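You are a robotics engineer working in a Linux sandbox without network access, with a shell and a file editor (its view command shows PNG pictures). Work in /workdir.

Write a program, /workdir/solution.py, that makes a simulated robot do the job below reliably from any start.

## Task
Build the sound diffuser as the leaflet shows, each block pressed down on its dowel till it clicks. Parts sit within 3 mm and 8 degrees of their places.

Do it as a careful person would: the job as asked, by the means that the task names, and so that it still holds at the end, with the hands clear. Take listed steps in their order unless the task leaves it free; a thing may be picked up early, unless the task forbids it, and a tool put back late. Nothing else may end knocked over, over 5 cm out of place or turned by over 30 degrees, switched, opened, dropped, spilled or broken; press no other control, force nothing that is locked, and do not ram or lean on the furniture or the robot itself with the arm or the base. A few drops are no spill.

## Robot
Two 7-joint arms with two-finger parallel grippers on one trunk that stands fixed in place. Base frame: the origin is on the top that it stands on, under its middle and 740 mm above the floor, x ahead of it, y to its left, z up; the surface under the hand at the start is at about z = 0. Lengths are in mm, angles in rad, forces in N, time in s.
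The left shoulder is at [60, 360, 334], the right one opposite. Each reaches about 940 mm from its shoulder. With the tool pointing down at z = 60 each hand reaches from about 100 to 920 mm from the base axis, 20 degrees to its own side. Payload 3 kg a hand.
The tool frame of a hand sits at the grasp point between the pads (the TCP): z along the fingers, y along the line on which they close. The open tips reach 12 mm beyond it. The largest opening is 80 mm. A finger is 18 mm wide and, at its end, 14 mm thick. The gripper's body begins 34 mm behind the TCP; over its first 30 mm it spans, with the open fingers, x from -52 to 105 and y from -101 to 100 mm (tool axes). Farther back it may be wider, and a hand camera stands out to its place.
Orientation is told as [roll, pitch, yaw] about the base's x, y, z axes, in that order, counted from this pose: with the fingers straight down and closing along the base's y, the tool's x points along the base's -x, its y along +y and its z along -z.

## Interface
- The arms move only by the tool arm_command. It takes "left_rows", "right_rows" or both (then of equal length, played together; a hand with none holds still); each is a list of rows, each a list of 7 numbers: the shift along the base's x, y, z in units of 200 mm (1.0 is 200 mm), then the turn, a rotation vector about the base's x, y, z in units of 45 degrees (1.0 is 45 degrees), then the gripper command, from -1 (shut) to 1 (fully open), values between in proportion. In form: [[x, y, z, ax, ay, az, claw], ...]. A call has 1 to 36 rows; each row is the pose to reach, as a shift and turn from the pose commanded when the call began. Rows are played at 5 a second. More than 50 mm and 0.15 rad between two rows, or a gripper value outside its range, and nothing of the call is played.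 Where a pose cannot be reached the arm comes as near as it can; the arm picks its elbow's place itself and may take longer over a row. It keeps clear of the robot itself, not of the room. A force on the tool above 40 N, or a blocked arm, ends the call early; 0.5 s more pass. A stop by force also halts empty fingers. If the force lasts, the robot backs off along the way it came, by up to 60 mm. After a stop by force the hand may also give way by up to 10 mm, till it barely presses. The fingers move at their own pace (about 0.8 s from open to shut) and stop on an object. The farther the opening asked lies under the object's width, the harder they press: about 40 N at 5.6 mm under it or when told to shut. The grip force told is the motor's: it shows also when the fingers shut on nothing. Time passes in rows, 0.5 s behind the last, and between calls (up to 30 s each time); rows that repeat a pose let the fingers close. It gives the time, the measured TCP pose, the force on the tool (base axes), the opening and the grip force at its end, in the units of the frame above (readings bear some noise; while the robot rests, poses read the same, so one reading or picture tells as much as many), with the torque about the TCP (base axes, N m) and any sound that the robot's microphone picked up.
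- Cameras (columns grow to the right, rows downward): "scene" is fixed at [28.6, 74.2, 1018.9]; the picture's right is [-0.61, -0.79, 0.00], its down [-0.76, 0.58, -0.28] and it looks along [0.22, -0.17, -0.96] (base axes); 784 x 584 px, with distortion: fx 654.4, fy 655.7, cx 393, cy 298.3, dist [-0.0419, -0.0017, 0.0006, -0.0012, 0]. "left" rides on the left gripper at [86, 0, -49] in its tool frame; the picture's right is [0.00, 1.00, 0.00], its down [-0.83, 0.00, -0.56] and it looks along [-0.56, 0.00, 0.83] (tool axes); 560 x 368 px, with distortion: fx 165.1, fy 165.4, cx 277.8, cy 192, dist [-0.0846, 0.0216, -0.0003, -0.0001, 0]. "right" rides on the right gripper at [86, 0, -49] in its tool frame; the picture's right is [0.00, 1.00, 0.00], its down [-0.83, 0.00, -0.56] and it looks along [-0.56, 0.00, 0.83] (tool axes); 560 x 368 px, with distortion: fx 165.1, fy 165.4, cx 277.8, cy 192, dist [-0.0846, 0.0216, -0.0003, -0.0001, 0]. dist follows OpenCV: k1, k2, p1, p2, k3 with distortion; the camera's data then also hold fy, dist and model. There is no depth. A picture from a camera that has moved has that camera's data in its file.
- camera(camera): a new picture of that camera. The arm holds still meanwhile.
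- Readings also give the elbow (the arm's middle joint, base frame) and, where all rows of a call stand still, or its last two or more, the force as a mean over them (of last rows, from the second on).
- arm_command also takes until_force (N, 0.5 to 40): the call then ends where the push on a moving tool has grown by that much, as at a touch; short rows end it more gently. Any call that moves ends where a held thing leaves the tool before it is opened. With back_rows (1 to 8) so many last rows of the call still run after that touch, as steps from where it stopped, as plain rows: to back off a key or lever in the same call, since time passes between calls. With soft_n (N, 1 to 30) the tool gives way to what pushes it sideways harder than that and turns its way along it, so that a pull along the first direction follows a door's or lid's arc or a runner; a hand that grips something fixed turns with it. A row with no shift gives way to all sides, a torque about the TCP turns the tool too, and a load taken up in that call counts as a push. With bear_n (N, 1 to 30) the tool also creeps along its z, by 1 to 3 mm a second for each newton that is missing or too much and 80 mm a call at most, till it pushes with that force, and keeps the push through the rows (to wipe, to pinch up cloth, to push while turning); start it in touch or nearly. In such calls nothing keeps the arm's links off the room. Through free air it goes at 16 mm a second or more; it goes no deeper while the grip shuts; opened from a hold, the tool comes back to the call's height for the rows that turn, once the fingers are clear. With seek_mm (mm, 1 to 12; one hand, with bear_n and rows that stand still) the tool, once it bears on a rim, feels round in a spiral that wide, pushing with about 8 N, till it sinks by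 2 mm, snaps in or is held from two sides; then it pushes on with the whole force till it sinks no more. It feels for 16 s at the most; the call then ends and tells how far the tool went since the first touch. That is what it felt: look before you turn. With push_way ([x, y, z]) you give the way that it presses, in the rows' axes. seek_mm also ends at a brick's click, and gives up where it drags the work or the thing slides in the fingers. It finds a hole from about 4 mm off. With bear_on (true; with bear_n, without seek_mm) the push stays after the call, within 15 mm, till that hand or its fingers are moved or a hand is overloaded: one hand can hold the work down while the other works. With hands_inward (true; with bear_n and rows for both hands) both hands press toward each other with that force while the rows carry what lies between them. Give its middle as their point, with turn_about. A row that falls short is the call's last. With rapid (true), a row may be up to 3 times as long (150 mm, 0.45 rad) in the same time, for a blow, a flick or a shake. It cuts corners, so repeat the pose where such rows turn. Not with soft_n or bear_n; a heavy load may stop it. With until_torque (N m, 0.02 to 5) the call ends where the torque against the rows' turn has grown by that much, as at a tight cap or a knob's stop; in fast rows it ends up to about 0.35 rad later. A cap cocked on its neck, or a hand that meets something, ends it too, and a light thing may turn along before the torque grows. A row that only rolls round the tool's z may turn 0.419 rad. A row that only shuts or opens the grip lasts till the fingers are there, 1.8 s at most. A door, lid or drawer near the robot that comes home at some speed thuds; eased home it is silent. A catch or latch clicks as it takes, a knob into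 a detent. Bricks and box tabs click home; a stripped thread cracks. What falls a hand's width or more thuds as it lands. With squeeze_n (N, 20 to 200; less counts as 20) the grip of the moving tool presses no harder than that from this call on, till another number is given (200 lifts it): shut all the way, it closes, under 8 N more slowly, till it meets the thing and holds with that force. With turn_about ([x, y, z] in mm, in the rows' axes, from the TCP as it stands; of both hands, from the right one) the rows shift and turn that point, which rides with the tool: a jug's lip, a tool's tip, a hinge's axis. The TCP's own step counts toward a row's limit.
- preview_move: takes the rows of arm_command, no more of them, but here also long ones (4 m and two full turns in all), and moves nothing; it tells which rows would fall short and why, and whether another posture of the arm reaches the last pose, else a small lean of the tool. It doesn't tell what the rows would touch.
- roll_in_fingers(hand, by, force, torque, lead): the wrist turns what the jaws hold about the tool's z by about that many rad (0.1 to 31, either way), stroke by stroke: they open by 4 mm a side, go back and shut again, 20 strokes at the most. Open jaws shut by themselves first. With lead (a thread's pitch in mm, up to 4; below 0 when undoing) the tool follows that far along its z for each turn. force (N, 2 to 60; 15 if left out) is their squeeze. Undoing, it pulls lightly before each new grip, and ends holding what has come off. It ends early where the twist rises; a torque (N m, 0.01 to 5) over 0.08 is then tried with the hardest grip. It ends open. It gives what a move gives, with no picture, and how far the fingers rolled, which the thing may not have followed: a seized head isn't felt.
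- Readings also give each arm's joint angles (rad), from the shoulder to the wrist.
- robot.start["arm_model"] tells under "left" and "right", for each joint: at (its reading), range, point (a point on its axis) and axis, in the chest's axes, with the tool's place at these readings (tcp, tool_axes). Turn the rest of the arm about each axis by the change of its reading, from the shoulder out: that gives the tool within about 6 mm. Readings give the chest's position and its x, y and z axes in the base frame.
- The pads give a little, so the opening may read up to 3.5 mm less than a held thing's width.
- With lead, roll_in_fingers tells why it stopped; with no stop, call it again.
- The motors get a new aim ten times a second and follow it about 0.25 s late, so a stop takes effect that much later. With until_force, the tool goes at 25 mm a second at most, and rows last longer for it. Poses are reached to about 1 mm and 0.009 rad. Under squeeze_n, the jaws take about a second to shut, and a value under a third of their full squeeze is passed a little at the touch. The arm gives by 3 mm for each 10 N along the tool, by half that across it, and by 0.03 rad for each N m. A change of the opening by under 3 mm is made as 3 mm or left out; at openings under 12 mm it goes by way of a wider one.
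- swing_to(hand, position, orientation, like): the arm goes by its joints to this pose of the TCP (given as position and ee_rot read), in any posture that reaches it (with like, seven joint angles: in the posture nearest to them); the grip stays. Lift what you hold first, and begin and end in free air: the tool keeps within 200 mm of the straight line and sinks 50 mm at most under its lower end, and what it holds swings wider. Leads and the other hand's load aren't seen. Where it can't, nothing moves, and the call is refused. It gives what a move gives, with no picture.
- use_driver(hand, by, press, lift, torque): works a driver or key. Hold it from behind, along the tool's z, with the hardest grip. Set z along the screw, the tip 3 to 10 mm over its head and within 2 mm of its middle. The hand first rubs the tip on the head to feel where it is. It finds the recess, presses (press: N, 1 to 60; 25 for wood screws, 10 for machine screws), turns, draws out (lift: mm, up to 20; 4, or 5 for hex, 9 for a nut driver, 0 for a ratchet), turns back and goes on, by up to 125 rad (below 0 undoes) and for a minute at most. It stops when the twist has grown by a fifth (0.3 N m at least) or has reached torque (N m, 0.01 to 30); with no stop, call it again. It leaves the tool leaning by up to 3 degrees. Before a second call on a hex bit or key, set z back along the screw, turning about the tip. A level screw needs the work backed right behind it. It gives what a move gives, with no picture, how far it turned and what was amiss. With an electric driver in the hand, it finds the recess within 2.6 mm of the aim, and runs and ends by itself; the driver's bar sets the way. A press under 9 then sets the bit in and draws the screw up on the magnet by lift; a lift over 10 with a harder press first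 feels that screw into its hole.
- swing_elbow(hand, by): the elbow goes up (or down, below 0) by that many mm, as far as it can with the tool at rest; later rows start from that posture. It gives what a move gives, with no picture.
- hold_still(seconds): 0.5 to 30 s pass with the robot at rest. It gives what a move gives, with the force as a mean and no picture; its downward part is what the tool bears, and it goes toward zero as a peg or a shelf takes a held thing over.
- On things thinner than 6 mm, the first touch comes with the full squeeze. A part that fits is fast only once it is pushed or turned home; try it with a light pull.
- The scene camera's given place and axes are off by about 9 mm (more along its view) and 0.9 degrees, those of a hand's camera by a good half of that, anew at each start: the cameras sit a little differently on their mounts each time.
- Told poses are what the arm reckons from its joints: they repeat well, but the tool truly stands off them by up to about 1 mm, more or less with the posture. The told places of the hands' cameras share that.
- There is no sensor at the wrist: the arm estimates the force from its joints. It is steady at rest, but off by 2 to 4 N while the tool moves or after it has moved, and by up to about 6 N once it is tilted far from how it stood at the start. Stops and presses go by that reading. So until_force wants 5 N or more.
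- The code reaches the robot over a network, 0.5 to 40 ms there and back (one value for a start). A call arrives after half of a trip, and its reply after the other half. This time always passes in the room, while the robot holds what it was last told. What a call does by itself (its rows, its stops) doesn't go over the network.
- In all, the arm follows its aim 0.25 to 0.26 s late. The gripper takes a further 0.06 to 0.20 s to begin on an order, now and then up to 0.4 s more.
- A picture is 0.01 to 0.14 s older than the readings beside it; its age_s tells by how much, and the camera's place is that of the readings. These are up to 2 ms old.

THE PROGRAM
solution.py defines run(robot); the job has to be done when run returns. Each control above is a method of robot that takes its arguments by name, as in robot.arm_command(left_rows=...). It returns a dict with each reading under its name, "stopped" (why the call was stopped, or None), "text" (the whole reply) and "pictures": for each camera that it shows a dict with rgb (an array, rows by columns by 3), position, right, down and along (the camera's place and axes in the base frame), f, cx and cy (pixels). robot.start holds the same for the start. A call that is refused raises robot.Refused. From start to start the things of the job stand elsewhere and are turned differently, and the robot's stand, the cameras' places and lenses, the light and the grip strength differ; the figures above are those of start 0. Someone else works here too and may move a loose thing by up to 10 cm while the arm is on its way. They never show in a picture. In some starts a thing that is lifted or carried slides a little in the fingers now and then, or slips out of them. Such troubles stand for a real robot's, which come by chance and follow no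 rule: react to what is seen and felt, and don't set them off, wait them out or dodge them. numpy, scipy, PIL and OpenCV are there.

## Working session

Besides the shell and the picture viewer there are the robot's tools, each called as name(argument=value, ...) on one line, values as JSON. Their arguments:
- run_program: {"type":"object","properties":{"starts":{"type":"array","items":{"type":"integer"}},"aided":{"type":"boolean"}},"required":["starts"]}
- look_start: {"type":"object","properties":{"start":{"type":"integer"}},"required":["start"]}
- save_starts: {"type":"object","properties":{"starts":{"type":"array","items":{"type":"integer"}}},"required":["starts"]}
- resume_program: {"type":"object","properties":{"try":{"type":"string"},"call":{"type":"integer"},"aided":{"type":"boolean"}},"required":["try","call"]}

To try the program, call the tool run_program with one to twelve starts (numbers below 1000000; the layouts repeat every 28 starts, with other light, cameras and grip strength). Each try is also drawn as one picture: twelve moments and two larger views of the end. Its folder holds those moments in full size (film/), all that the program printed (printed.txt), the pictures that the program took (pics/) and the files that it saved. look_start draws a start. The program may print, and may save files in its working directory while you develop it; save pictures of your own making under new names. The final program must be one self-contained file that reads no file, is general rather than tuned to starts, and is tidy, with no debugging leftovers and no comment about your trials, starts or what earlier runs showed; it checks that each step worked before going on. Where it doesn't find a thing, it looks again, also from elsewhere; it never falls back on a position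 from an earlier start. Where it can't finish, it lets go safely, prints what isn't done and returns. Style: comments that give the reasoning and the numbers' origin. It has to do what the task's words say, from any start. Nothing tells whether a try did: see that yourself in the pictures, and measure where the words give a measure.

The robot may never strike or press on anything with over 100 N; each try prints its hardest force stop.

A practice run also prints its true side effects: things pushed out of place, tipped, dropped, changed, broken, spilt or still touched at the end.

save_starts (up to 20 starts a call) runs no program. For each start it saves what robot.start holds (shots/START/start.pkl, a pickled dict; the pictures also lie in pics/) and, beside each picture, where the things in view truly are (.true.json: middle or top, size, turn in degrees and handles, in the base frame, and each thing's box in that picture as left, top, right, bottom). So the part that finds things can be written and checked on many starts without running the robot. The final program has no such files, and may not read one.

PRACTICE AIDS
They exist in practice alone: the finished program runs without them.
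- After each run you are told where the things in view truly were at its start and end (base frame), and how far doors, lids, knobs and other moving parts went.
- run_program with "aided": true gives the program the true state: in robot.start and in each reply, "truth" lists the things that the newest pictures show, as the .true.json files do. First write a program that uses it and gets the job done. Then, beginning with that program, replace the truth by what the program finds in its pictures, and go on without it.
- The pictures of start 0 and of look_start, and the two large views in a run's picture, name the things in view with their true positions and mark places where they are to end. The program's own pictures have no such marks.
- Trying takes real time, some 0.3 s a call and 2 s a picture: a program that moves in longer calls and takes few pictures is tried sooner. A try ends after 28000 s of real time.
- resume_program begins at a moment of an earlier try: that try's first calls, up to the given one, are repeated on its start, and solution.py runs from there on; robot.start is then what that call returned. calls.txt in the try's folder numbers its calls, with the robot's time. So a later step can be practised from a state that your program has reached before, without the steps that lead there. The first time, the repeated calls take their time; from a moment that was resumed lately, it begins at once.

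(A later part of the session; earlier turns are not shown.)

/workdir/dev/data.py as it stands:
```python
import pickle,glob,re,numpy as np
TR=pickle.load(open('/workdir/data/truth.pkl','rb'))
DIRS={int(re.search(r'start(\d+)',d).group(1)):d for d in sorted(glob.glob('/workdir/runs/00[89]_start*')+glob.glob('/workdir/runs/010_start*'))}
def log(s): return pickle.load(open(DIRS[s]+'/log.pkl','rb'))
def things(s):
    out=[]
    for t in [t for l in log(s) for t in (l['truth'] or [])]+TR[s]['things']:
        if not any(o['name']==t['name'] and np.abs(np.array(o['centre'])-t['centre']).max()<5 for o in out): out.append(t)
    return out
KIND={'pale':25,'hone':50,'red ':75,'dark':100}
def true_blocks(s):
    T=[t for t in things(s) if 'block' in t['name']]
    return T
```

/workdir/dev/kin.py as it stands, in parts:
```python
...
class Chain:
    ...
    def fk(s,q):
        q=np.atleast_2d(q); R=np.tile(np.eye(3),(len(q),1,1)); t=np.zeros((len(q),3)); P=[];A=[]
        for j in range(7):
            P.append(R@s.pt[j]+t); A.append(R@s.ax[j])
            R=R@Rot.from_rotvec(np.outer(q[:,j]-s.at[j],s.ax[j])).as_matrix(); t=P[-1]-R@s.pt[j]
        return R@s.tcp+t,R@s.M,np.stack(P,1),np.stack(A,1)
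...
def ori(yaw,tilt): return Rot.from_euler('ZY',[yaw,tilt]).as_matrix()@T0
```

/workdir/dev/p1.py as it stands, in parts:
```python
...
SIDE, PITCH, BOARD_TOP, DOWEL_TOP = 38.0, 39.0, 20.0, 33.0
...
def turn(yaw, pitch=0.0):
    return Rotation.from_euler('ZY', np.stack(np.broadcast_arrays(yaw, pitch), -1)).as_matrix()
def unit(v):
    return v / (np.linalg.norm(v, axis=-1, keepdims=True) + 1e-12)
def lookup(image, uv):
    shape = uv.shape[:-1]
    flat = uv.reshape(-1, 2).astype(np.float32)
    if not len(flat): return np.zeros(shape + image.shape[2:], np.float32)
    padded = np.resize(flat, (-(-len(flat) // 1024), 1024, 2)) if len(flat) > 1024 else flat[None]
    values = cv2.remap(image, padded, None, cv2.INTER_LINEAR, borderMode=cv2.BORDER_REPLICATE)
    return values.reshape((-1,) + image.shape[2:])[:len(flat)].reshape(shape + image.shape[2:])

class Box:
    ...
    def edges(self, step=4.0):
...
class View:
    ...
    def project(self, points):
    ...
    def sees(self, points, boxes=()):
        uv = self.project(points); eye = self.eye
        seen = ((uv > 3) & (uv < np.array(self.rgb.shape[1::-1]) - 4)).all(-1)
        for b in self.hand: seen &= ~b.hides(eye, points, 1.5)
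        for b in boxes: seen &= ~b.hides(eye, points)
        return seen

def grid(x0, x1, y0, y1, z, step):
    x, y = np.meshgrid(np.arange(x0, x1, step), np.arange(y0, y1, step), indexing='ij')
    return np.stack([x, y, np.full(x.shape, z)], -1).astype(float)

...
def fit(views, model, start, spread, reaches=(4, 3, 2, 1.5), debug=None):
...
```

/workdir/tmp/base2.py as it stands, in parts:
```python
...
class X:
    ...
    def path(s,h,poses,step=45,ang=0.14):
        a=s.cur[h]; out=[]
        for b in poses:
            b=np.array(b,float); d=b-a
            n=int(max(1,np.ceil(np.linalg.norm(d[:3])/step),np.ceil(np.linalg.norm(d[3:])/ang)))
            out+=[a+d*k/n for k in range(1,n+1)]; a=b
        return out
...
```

View /workdir/tmp/a.png

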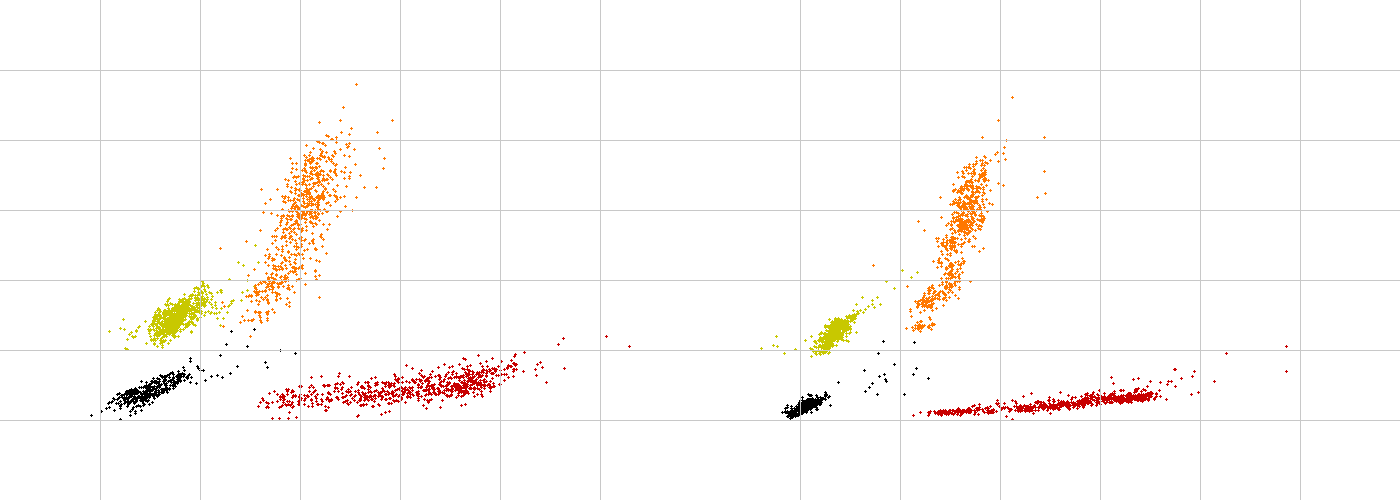

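```bash
cd /workdir; cat > dev/p2.py <<'E'
from p1 import *
HEIGHT = {'pale': 25.0, 'honey': 50.0, 'red': 75.0, 'dark': 100.0}
def ramp(x, a, b):
    return np.clip((x - a) / (b - a), 0, 1)
def likeness(rgb, white, kind):
    tone = (rgb + 3) / white
    a, b, light = np.log(tone[..., 0] / tone[..., 1]), np.log(tone[..., 1] / tone[..., 2]), tone[..., 1]
    if kind == 'pale': return ramp(a, 0.14, 0.2) * ramp(a, 0.44, 0.36) * ramp(b, 0.2, 0.28)
    if kind == 'honey': return ramp(a, 0.34, 0.42) * ramp(a, 0.9, 0.75) * ramp(b, 0.24, 0.34)
    if kind == 'red': return ramp(a, 0.32, 0.45) * ramp(b - 0.15 * a, 0.22, 0.12)
    return ramp(a, 0.0, 0.08) * ramp(a, 0.5, 0.3) * ramp(b, 0.3, 0.2) * ramp(light, 0.85, 0.6)
def edge_map(view):
    if not hasattr(view, 'tensor'):
        gx, gy = (cv2.Sobel(view.rgb, -1, *d, scale=1 / 8) / (view.rgb.mean(2, keepdims=True) + 25) for d in ((1, 0), (0, 1)))
        xx, yy, xy = (gx * gx).sum(2), (gy * gy).sum(2), (gx * gy).sum(2)
        view.tensor = cv2.GaussianBlur(np.dstack([xx - yy, 2 * xy]) / (xx + yy + 0.08 ** 2)[..., None], (0, 0), 1.0)
    return view.tensor
def edge_support(view, points, ways):
    uv = view.project(points)
    along = unit(view.project(points + ways) - uv)
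    t = lookup(edge_map(view), uv)
    return t[..., 0] * (along[..., 1] ** 2 - along[..., 0] ** 2) - t[..., 1] * 2 * along[..., 0] * along[..., 1]

class Block(Box):
    def __init__(self, kind, centre, axes):
        super().__init__(centre, [SIDE, SIDE, HEIGHT[kind]], axes)
        self.kind, self.score = kind, 0.0
    def lid(self):
        k = np.abs(self.axes[2]).argmax()
        half = self.half.copy(); half[k] = 0
        return Box(self.centre + self.axes[:, k] * np.sign(self.axes[2, k]) * self.half[k], 2 * half, self.axes)
    def skin(self):
        lid = self.lid()
        g = np.stack(np.meshgrid(*[np.linspace(-h + 4, h - 4, 5) if h else [0] for h in lid.half]), -1).reshape(-1, 3)
        return lid.centre + g @ lid.axes.T

def steepness(view, points):
    return np.clip(-unit(points - view.eye)[..., 2], 0, 1)

def refine(block, views, others, spread=(5, 5, 2, 0.15), reaches=(3, 2, 1.5)):
    points, ways = Box([0, 0, 0], 2 * block.half, block.axes).edges()
    def model(p):
        axes = turn(p[3])
        return points @ axes.T + p[:3], ways @ axes.T, [Box(p[:3], 2 * block.half, axes @ block.axes)] + others
    p, agree, sd = fit(views, model, np.r_[block.centre, 0], spread, reaches)
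    found = Block(block.kind, p[:3], turn(p[3]) @ block.axes)
    skin = found.skin()
    shades = np.concatenate([likeness(lookup(v.rgb, v.project(skin[v.sees(skin, others)])), v.white, block.kind) for v in views])
    found.agree, found.colour = agree, shades.mean() if len(shades) else 0
    found.score = found.agree * found.colour
    return found

def detect(views, kind, region, known):
    found = []
    for pitch in (0, np.pi / 2):
        tall = SIDE if pitch else HEIGHT[kind]
        plane = grid(*region, tall + 2, 4.0)
        weights = [v.sees(plane, known) * steepness(v, plane) ** 4 for v in views]
        vote = sum(w * likeness(lookup(v.rgb, v.project(plane)), v.white, kind) for v, w in zip(views, weights)) / (sum(weights) + 0.05)
        vote = cv2.GaussianBlur(vote.astype(np.float32), (0, 0), 2.0)
        peaks = (vote == cv2.dilate(vote, np.ones((7, 7)))) & (vote > 0.45)
        for i, j in sorted(np.argwhere(peaks), key=lambda k: -vote[tuple(k)])[:25]:
            spot = plane[i, j]
            best = [views[k] for k in np.argsort([-w[i, j] for w in weights])[:4] if weights[k][i, j] > 0.05]
            shifts = grid(-12, 13, -12, 13, 0, 3.0).reshape(-1, 1, 3)
            yaws = np.arange(0, np.pi if pitch else np.pi / 2, 0.13)
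            points, ways = Block(kind, [0, 0, -tall / 2], turn(0, pitch)).lid().edges(7)
            R = turn(yaws).transpose(0, 2, 1)[:, None]
            score = sum(edge_support(v, spot + shifts + points @ R, ways @ R).mean(-1) for v in best) / len(best)
            a, b = np.unravel_index(score.argmax(), score.shape)
            if score[a, b] < 0.12: continue
            block = refine(Block(kind, spot + shifts[b, 0] - [0, 0, tall / 2], turn(yaws[a], pitch)), best, known)
            block.vote, block.rough = vote[i, j], score[a, b]
            found.append(block)
    return sorted(found, key=lambda b: -b.score)
E
cat >> dev/data.py <<'E'
def full_truth(s):
    T=true_blocks(s); out=[(t['name'].split()[0],np.array(t['centre'][:2]+[np.mean(t['foot_top_z'])]),t['yaw'],t['tilt']) for t in T]
    return out
E
cat > dev/t5.py <<'E'
import sys,time; sys.path.insert(0,'/workdir/dev')
from data import *; from p2 import *
np.set_printoptions(precision=1,suppress=True,linewidth=170)
CAL=pickle.load(open('/workdir/data/cal.pkl','rb'))
def views(s,idx=(0,1,2,3,4,5,6,7),hands=(0,1)):
  L=log(s); out=[]
  for k in hands:
    mount,b=CAL[s,k]; V=[View(L[8*k+i]['pic'],mount,80) for i in range(8)]
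    brd=np.array([[a*39-32,c*39+19,20] for a in range(3) for c in range(-2,2)])@turn(b[2]).T+[*b[:2],0]
    white=np.median(lookup(V[2].rgb,V[2].project(brd)),0)
    for v in V: v.white=white
    out+=[V[i] for i in idx]
  return out
if __name__=='__main__':
 for s in map(int,sys.argv[1:]):
  V=views(s,(0,1,2,3,4)); T=full_truth(s); known=[]; t0=time.time()
  for kind,n in (('dark',5),('red',4),('honey',5),('pale',4)):
    F=detect(V,kind,(-40,520,-600,640),known); acc=[]; txt=''
    for b in F:
      if any(np.hypot(*(b.centre-o.centre)[:2])<30 for o in acc+known): continue
      m=[t for t in T if t[0]==kind and np.linalg.norm(t[1]-b.centre)<5]
      if len(acc)<n+2: txt+=' %s%.2f*%.2f'%('+' if m else '(%d,%d)'%tuple(b.centre[:2]),b.agree,b.colour)
      acc.append(b)
    known+=acc[:n]; print(s,kind,len(F),txt)
  print(round(time.time()-t0,1))
E
python3 dev/t5.py 0 1 11 22
```

```text
0 dark 34  +0.65*0.99 (360,194)0.71*0.88 (360,119)0.70*0.87 (269,446)0.41*0.92 (267,-567)0.45*0.57 (267,-534)0.39*0.57 (204,588)0.30*0.70
0 red 41  +0.82*1.00 +0.77*0.97 +0.76*0.98 +0.72*0.99 (9,599)0.35*0.88 (-42,-609)0.24*1.00
0 honey 29  +0.82*0.99 +0.78*0.99 +0.77*1.00 +0.78*0.93 +0.73*0.98 (375,632)0.39*0.96 (332,639)0.40*0.72
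0 pale 17  +0.79*0.99 +0.75*0.99 +0.70*1.00 +0.72*0.91 (492,-94)0.51*0.58 (358,-313)0.47*0.53
13.1
1 dark 38  +0.57*1.00 +0.63*0.87 +0.62*0.83 +0.59*0.83 +0.59*0.78 (268,412)0.39*0.79 (268,454)0.37*0.77
1 red 42  +0.75*1.00 +0.74*0.93 +0.67*0.99 +0.63*0.99 (-40,-598)0.24*0.96 (-48,-43)0.26*0.80
1 honey 32  +0.72*1.00 +0.71*0.99 +0.69*0.99 +0.65*1.00 +0.65*0.97 (376,628)0.36*0.95 (452,632)0.30*0.98
1 pale 27  +0.71*0.96 +0.64*0.99 +0.67*0.93 +0.61*1.00 (336,-602)0.36*0.63 (468,-105)0.39*0.48
13.1
11 dark 38  +0.69*0.94 (360,219)0.69*0.90 (360,-300)0.59*0.97 (360,295)0.64*0.91 (268,550)0.45*0.80 (268,505)0.41*0.73 (269,-437)0.37*0.69
11 red 20  +0.75*0.92 +0.73*0.93 +0.67*0.98 +0.66*0.95 (526,136)0.23*0.41 (297,-454)0.23*0.40
11 honey 25  +0.79*1.00 +0.73*0.99 +0.70*1.00 +0.67*1.00 +0.65*0.98 (371,-195)0.39*0.81 (522,-592)0.27*1.00
11 pale 26  +0.73*1.00 +0.69*0.97 +0.62*1.00 +0.60*0.97 (307,-510)0.33*0.69 (481,4)0.43*0.49
12.3
22 dark 33  (379,325)0.74*0.92 +0.66*0.93 +0.60*1.00 +0.65*0.87 (359,-199)0.57*0.76 (267,626)0.39*0.84 (268,-320)0.38*0.80
22 red 39  +0.77*0.96 +0.73*0.98 +0.70*0.99 +0.68*1.00 (-49,155)0.21*0.89 (-50,-179)0.19*0.96
22 honey 29  +0.72*1.00 +0.72*0.98 +0.69*0.98 +0.67*0.91 +0.62*0.93 (529,-578)0.34*0.99 (484,-49)0.38*0.34
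22 pale 31  +0.56*0.97 +0.69*0.77 +0.68*0.71 +0.51*0.73 (378,-172)0.32*0.98 (477,-72)0.46*0.53
15.1
```

```bash
cd /workdir; cat > dev/t6.py <<'E'
from t5 import *
np.set_printoptions(precision=2,suppress=True,linewidth=170)
im=np.full((700,1400,3),255,np.uint8)
for v in np.arange(0,0.8,0.1): 
  for o in (0,700): cv2.line(im,(int(o+100+v*900),0),(int(o+100+v*900),700),(200,200,200)); cv2.line(im,(0,int(620-v*900)),(1400,int(620-v*900)),(200,200,200))
for s in range(28):
  V=views(s,(1,2,3,4,5)); T=full_truth(s)
  B=[Block(k,c,turn(np.radians(y),np.radians(t))) for k,c,y,t in T]
  S=[(b.skin(),{'pale':(0,200,200),'honey':(0,120,255),'red':(0,0,200),'dark':(0,0,0)}[b.kind]) for b in B if b.axes[2,2]>.9]
  p=min([b.centre for b in B if b.kind=='pale'],key=lambda c:c[1])
  S+=[(grid(p[0]-10,p[0]+10,p[1]+32,p[1]+42,4,4).reshape(-1,3),(0,200,0)),(grid(90,120,-120,-60,0,8).reshape(-1,3),(255,0,0))]
  for pts,col in S:
    for v in V:
      if v.sees(pts,B).all() and steepness(v,pts[0])>0.7:
        t=(lookup(v.rgb,v.project(pts))+3)/v.white; a=np.log(t[:,0]/t[:,1]); d=np.log(t[:,1]/t[:,2])
        for i in range(0,len(a),9): cv2.circle(im,(int(100+a[i]*900),int(620-d[i]*900)),1,col,-1); cv2.circle(im,(int(800+a[i]*900),int(620-t[i,1]*300)),1,col,-1)
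cv2.imwrite('/workdir/tmp/a.png',im)
E
cd dev; python3 t6.py
```

```text
(no output)
```

View /workdir/tmp/a.png

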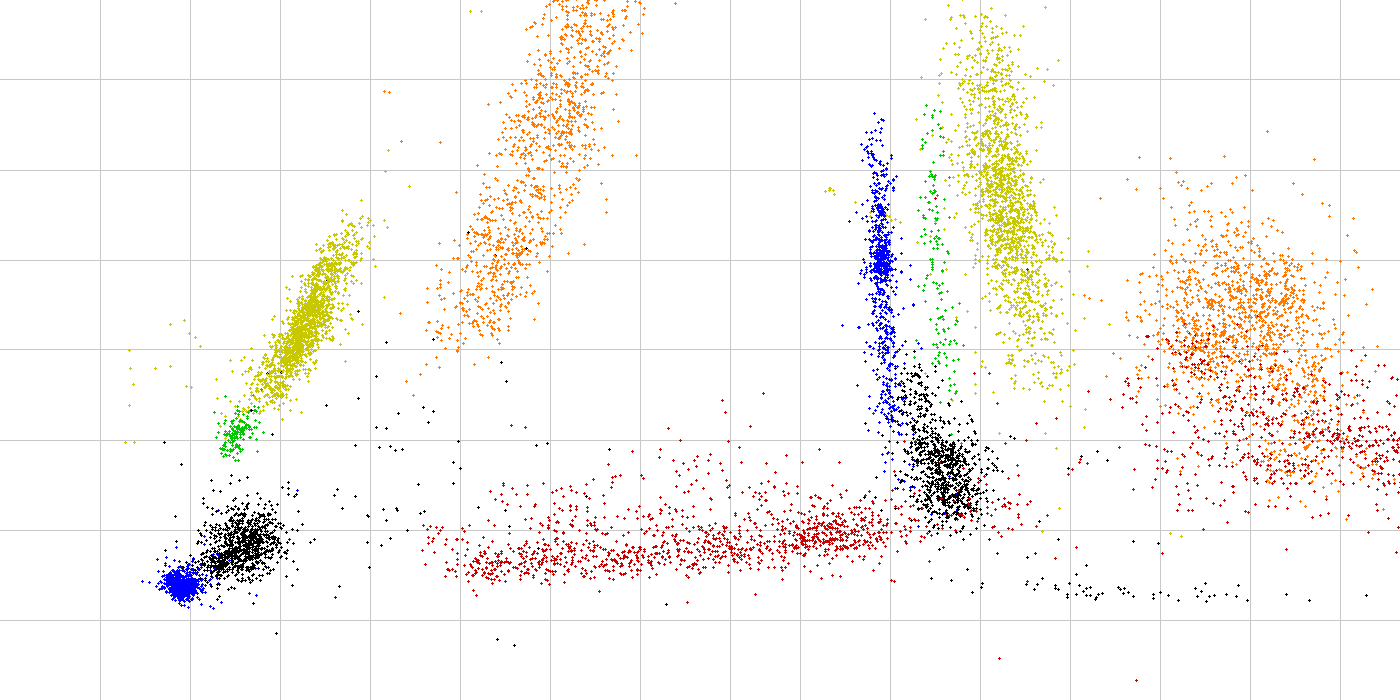

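```bash
cd /workdir/dev; cat > p3.py <<'E'
from p2 import *
def rays(view, uv):
    K = np.array([[view.focus[0], 0, view.middle[0]], [0, view.focus[1], view.middle[1]], [0, 0, 1]])
    xy = cv2.undistortPointsIter(uv.reshape(-1, 1, 2), K, np.array(view.dist), None, None, (cv2.TERM_CRITERIA_COUNT, 30, 0))[:, 0]
    return unit(np.c_[xy, np.ones(len(xy))] @ (view.told_axes @ cv2.Rodrigues(view.mount[3:])[0]).T)
def cloud(views):
    sift = cv2.SIFT_create(contrastThreshold=0.02)
    marks = []
    for v in views:
        keys, looks = sift.detectAndCompute(np.uint8(255 * np.sqrt(v.rgb.mean(2) / 255)), None)
        marks.append((v.eye, rays(v, np.array([k.pt for k in keys])), looks))
    points = []
    for n, (eye, ray, looks) in enumerate(marks):
        for eye2, ray2, looks2 in marks[:n]:
            pairs = [(a.queryIdx, a.trainIdx) for a, b in cv2.BFMatcher().knnMatch(looks, looks2, k=2) if a.distance < 0.8 * b.distance]
            if not pairs: continue
            a, b = ray[[p[0] for p in pairs]], ray2[[p[1] for p in pairs]]
            normal = np.cross(a, b); size = np.linalg.norm(normal, axis=1) + 1e-9
            reach = (np.cross(eye2 - eye, b) * normal).sum(1) / size ** 2
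            good = (np.abs(normal @ (eye2 - eye)) / size < 2) & (size > 0.15) & (reach > 0)
            points.append(eye + a[good] * reach[good, None])
    return np.vstack(points)
def find_plane(points):
    points = points[(points[:, 2] > 20) & (points[:, 2] < 400) & (points[:, 0] > 380) & (points[:, 0] < 800)]
    rng = np.random.default_rng(0)
    trio = points[rng.integers(len(points), size=(500, 3))]
    normals = unit(np.cross(trio[:, 1] - trio[:, 0], trio[:, 2] - trio[:, 0]))
    near = (np.abs(((points - trio[:, :1]) * normals[:, None]).sum(-1)) < 3) & (np.abs(normals[:, :1]) > 0.5)
    on = points[near[near.sum(1).argmax()]]
    normal = np.linalg.svd(on - on.mean(0), full_matrices=False)[2][2]
    normal *= -np.sign(normal[0])
    right = unit(np.cross([0, 0, 1], normal)); up = np.cross(normal, right)
    return on, np.array([right, up, normal]).T
E
cat > t7.py <<'E'
from t5 import *; from p3 import *
ims=[]
for s in range(28):
  V=views(s,(1,2,3,4,5,7)); t=time.time(); P=cloud(V); on,A=find_plane(P)
  o=on.mean(0); o=o-A[:,1]*o[2]/A[2,1]; u=(on-o)@A
  print(s,len(P),len(on),'lean %.1f yaw %.1f'%(np.degrees(np.arcsin(A[2,2])),np.degrees(np.arctan2(-A[1,2],-A[0,2]))),o,u.min(0),u.max(0),round(time.time()-t,1))
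  g=grid(-330,20,-280,280,0,1.4); pts=o+g[...,1:2]*A[:,0]-g[...,:1]*A[:,1]
  W=[v.sees(pts)*np.clip(unit(v.eye-pts)@A[:,2],0,1)**4/np.linalg.norm(v.eye-pts,axis=-1)**4 for v in V]
  im=sum(w[...,None]*lookup(v.rgb,v.project(pts))/v.white for v,w in zip(V,W))/(sum(W)[...,None]+1e-20)
  im=np.uint8(np.clip(im*120,0,255)); cv2.putText(im,str(s),(5,20),0,0.7,(0,255,0),2); ims.append(im)
cv2.imwrite('/workdir/tmp/a.png',np.vstack([np.hstack(ims[i:i+4]) for i in range(0,28,4)])[...,::-1])
E
python3 t7.py
```

```text
0 1353 786 lean 29.7 yaw -3.4 [479.6 -33.1   0. ] [-246.5   22.2   -3.5] [139.3 226.5   3. ] 2.1
1 1339 762 lean 30.4 yaw -2.6 [439.  -45.8   0. ] [-222.    23.4   -3.2] [155.  255.4   3. ] 2.9
2 1170 604 lean 30.2 yaw 0.9 [440.4  18.7   0. ] [-173.9   22.1   -2.9] [198.8 257.    3.5] 2.0
3 1441 903 lean 30.0 yaw -5.5 [462.4 -55.1   0. ] [-175.9   22.9   -3.1] [221.6 231.8   3. ] 2.2
4 1348 883 lean 30.5 yaw 4.3 [446.9 -31.2  -0. ] [-234.8   23.5   -3.1] [160.5 255.2   3.2] 1.9
5 1540 801 lean 29.8 yaw -8.9 [469.1 -89.3   0. ] [-133.8   22.3   -3.6] [260.2 219.1   3.3] 2.0
6 1110 596 lean 30.5 yaw 1.6 [471.  -54.5   0. ] [-127.6   23.2   -3.7] [254.8 225.9   3.1] 1.9
7 1380 809 lean 30.0 yaw -1.4 [493.2 -87.8   0. ] [-791.9   24.    -3.3] [269.8 224.    3.4] 2.0
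8 1464 891 lean 30.2 yaw 3.7 [477.9 -37.1   0. ] [-107.4   22.5   -3.1] [267.3 223.8   3.3] 1.6
9 1320 844 lean 30.2 yaw 3.9 [441.2 -10.8   0. ] [-333.5   22.8   -2.8] [138.8 248.2   3.2] 1.8
10 1557 871 lean 30.5 yaw 0.8 [ 462.9 -104.8   -0. ] [-117.8   23.    -2.9] [260.7 216.5   3.3] 1.6
11 1064 603 lean 29.8 yaw -5.1 [451.2  19.4   0. ] [-259.1   22.9   -3.4] [131. 230.   3.] 1.2
12 1357 818 lean 30.1 yaw -0.1 [449.5 -22.9   0. ] [-236.7   22.6   -2.9] [155.4 255.4   3.2] 2.2
13 997 615 lean 30.5 yaw -2.2 [481.9  42.4   0. ] [-262.7   23.6   -3. ] [150.3 220.2   3.5] 2.2
14 1327 785 lean 30.0 yaw -0.4 [476.2 -59.6   0. ] [-127.8   22.6   -3.5] [260.9 226.1   3.4] 2.0
15 1394 822 lean 30.8 yaw 0.3 [454.5 -51.9   0. ] [-150.3   22.4   -3. ] [249.  233.    3.1] 2.0
16 1365 802 lean 30.0 yaw -0.2 [484.8 -29.    0. ] [-202.5   22.7   -3.6] [195.1 222.6   3. ] 1.6
17 1369 791 lean 30.2 yaw -1.7 [448.2 -51.7   0. ] [-140.9   22.7   -2.9] [252.6 232.6   3.2] 2.3
18 1424 839 lean 30.3 yaw 0.9 [457.8 -35.6   0. ] [-206.3   23.1   -3.5] [185.7 232.7   3.3] 1.7
19 1293 763 lean 30.1 yaw 1.7 [455.9 -15.6   0. ] [-181.1   22.6   -3.2] [213.5 228.4   3.3] 1.4
20 1498 918 lean 30.3 yaw -0.1 [444.8 -47.5   0. ] [-191.3   23.    -3.2] [214.7 256.4   3. ] 2.1
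21 1544 871 lean 29.9 yaw -2.1 [457.1  11.4   0. ] [-144.7   23.    -3.4] [232.  229.5   3.3] 1.8
22 1078 641 lean 30.1 yaw -2.8 [466.   62.1  -0. ] [-197.4   24.    -3.2] [191.9 229.3   3.4] 1.9
23 1353 762 lean 30.3 yaw 3.8 [465.7 -43.6   0. ] [-209.7   22.6   -3. ] [182.7 220.3   3.1] 1.8
24 1320 544 lean 29.6 yaw 6.4 [466.7 -32.5   0. ] [-204.6   22.    -2.7] [184.7 238.    3.4] 2.5
25 1573 955 lean 30.2 yaw 3.0 [435.3 -97.2   0. ] [-147.7   22.5   -3.6] [257.4 259.4   3.7] 2.1
26 1208 626 lean 30.1 yaw 7.6 [454.9 -61.7   0. ] [-131.1   23.2   -3.1] [252.6 227.7   3.3] 1.6
27 1138 577 lean 30.2 yaw 2.5 [444.8 -13.6   0. ] [-255.3   22.2   -3. ] [122.1 248.8   3.2] 1.9
```

View /workdir/tmp/a.png

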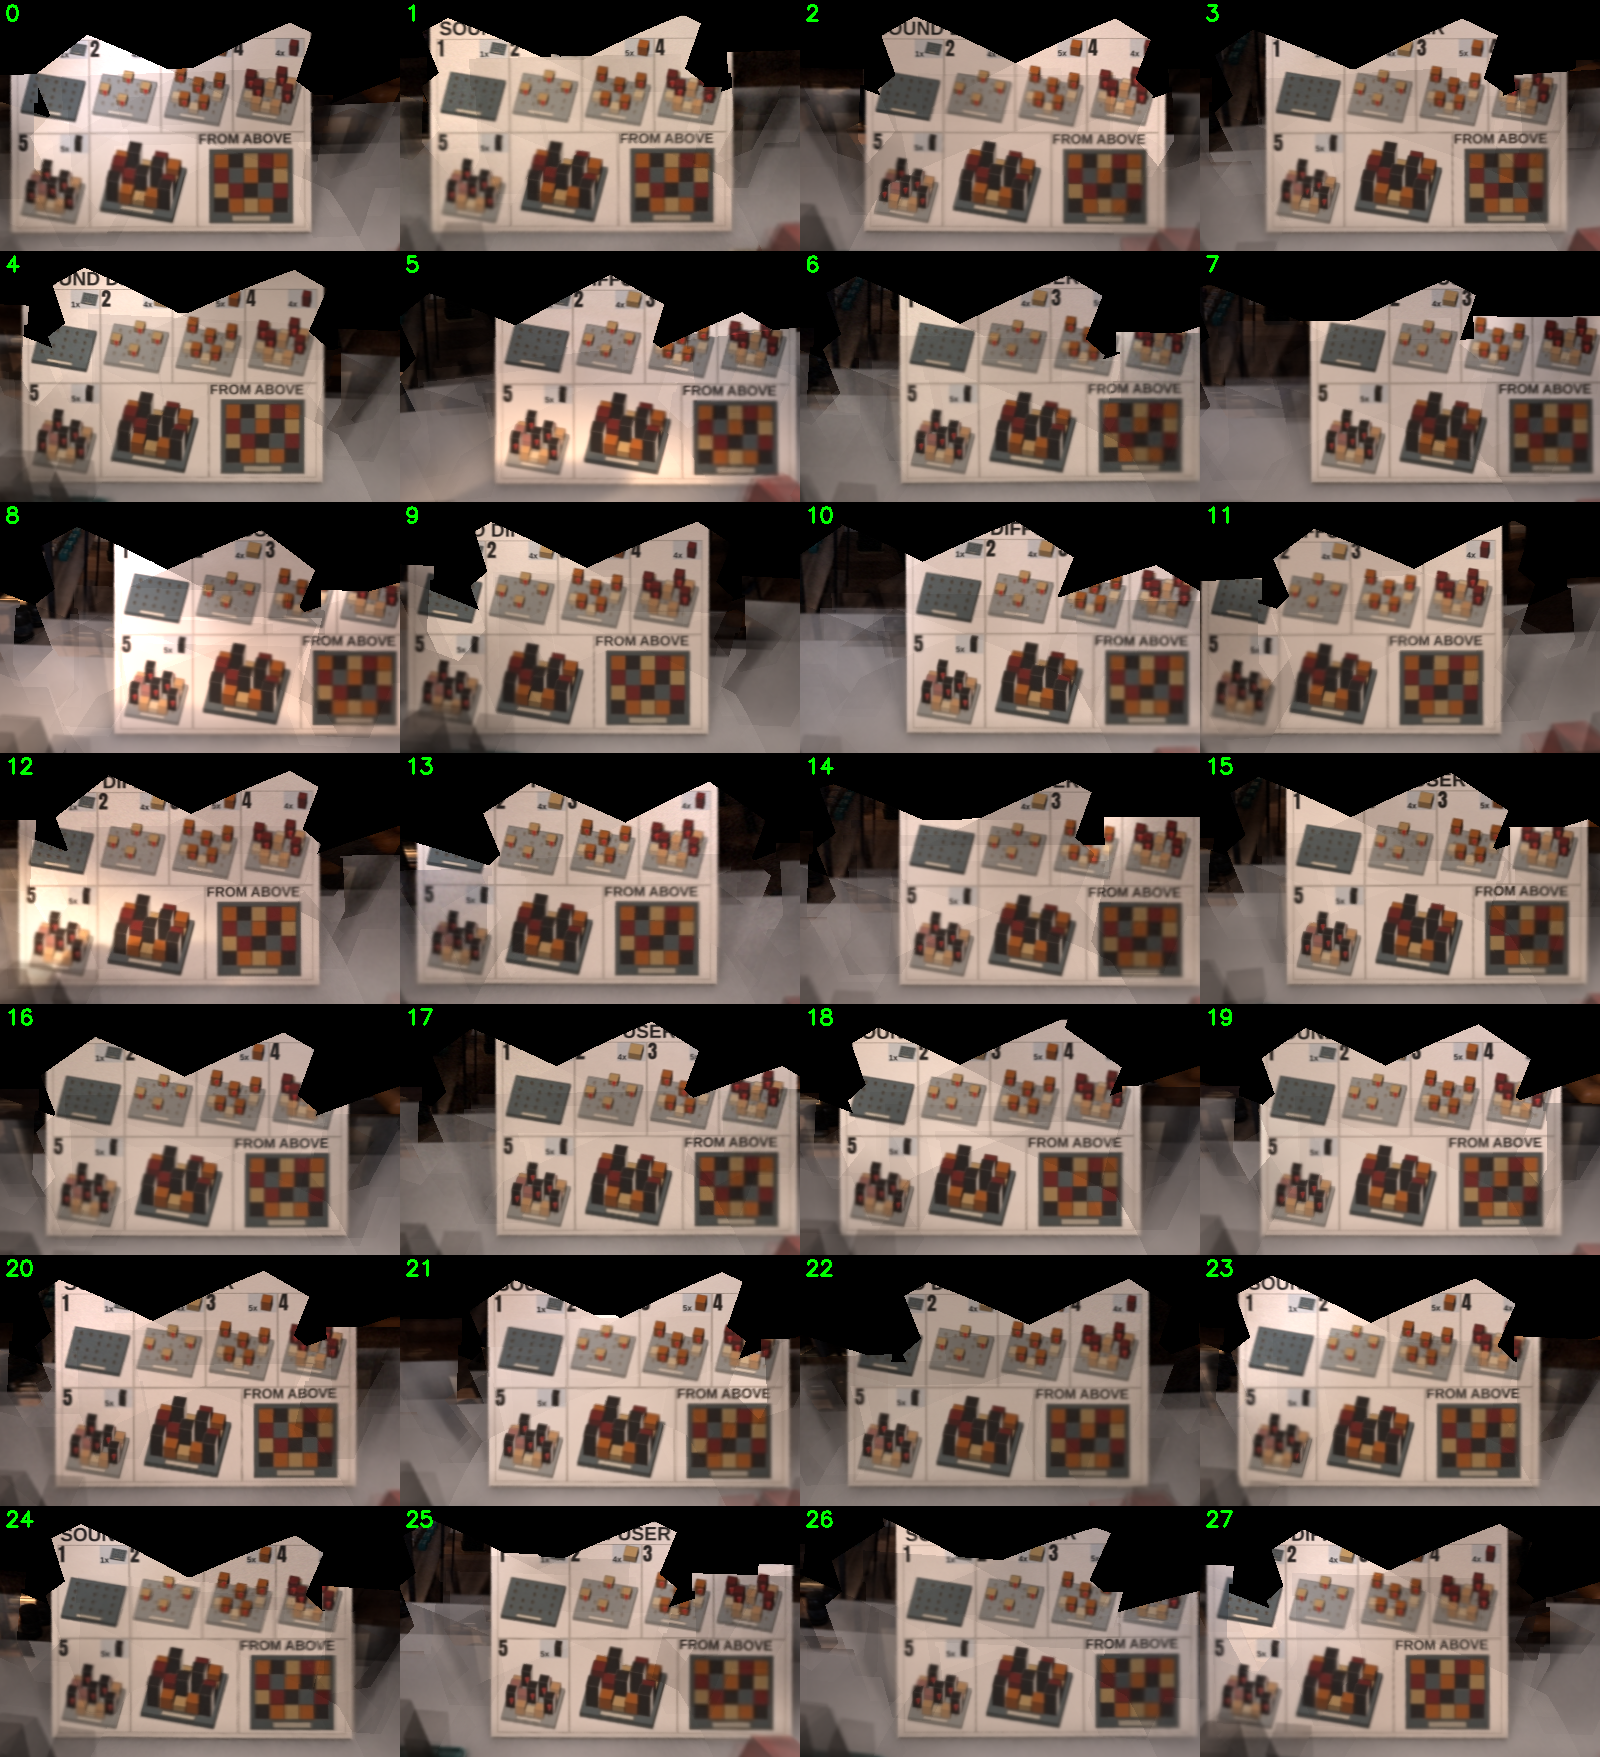

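```bash
cd /workdir/dev; cat > t8.py <<'E'
from kin import *; from p1 import Box, turn
np.set_printoptions(precision=2,suppress=True,linewidth=170)
st=pickle.load(open('/workdir/shots/0/start.pkl','rb'))
L=pickle.load(open('/workdir/runs/015_start0/log.pkl','rb'))
def surf(b,step):
    g=np.stack(np.meshgrid(*[np.linspace(-h,h,int(np.ceil(2*h/step))+1) for h in b.half]),-1).reshape(-1,3)
    return b.centre+g[(np.abs(np.abs(g)-b.half)<1e-6).any(1)]
w=56
PARTS=[Box([0,0,-56],[44,198,44]),Box([0,0,-90],[64,190,24]),Box([-26,0,-60],[54,36,30]),Box([88,0,-66],[36,34,34]),Box([50,0,-75],[50,30,28])]+[Box([0,s*(w/2+7),0],[18,14,24]) for s in (1,-1)]
PT=np.vstack([surf(b,12) for b in PARTS])
def ik(c,h,p,yaw,tilt):
    sg=1 if h=='left' else -1; az=np.arctan2(p[1]-360*sg,p[0]-60)
    q=np.array([[-sg*az,0.3,0,2.2,0,0.7,sg*(yaw-az)]]); M=ori(yaw,tilt)
    for _ in range(40):
        t,R,P,A=c.fk(q)
        e=np.c_[(p-t)/300,Rot.from_matrix(M@R.transpose(0,2,1)).as_rotvec()]
        J=np.concatenate([np.cross(A,t[:,None]-P)/300,A],2); J[:,2]=0
        dq=(J@np.linalg.solve(J.transpose(0,2,1)@J+2e-3*np.eye(6),e[...,None]))[...,0]
        q=np.clip(q+dq/np.maximum(1,np.abs(dq).max(1,keepdims=True)/0.4),c.lo,c.hi)
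    return q[0],np.linalg.norm(e),P[0],A[0]
rows=[]
for n,(h,p,yaw,t,txt) in enumerate(L):
    c=Chain(st,h); q,e,P,A=ik(c,h,p,yaw,np.radians(t)); M=ori(yaw,np.radians(t))
    base=np.array([60,-360 if p[1]<0 else 360])
    W=p+PT@M.T; dh=np.hypot(*(W[:,:2]-base).T).min()
    wr=np.array([p-M[:,2]*s for s in (130,207,250)]+[P[4]]); dw=np.hypot(*(wr[:,:2]-base).T).min()
    sg=1 if h=='left' else -1
    rows.append((n//26, txt.startswith('every'),'another posture' in txt,e,dh,dw,np.minimum(q-c.lo,c.hi-q).min(),np.linalg.norm(P[4]-[60,360*sg,334])))
R=np.array(rows,float)
import cv2
im=np.full((600,1800,3),255,np.uint8)
for g,(a,b) in enumerate(((0,7),(7,11),(11,15))):
    for v in range(0,400,50): cv2.line(im,(g*600+v*2,0),(g*600+v*2,600),(200,200,200)) if v<300 else 0; cv2.line(im,(g*600,600-int(v*1.5)),(g*600+600,600-int(v*1.5)),(200,200,200))
    for r in R[(R[:,0]>=a)&(R[:,0]<b)]:
        y=r[5] if g else r[7]
        cv2.circle(im,(int(g*600+r[4]*2),int(600-y*1.5)),4,(0,160,0) if r[1] else (255,0,0) if r[2] else (0,0,255),-1 if r[3]<0.01 else 1)
cv2.imwrite('/workdir/tmp/m0.png',im)
print(((R[:,3]>0.01)&(R[:,1]>0)).sum(),R[:,1].sum())
E
python3 t8.py; cat > t9.py <<'E'
from t5 import *; from p3 import *
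V=views(5,(2,4,5,6)); ims=[]
for v in [V[i] for i in (0,1,2,3,5,6)]:
    im=np.uint8(255*(v.rgb/255)**0.6).copy()
    for b,col in ((Box([0,0,50],[110,100,100]),(0,255,0)),(Box([0,0,150],[100,60,100]),(255,255,0)),(Box([60,360,70],[140,140,140]),(0,255,255)),(Box([60,-360,70],[140,140,140]),(0,255,255))):
        for u in v.project(b.edges(3)[0]): cv2.circle(im,tuple(int(k) for k in u),0,col)
    ims.append(im)
cv2.imwrite('/workdir/tmp/m1.png',np.vstack([np.hstack(ims[i:i+3]) for i in (0,3)])[...,::-1])
E
python3 t9.py
```

```text
5 136.0
```

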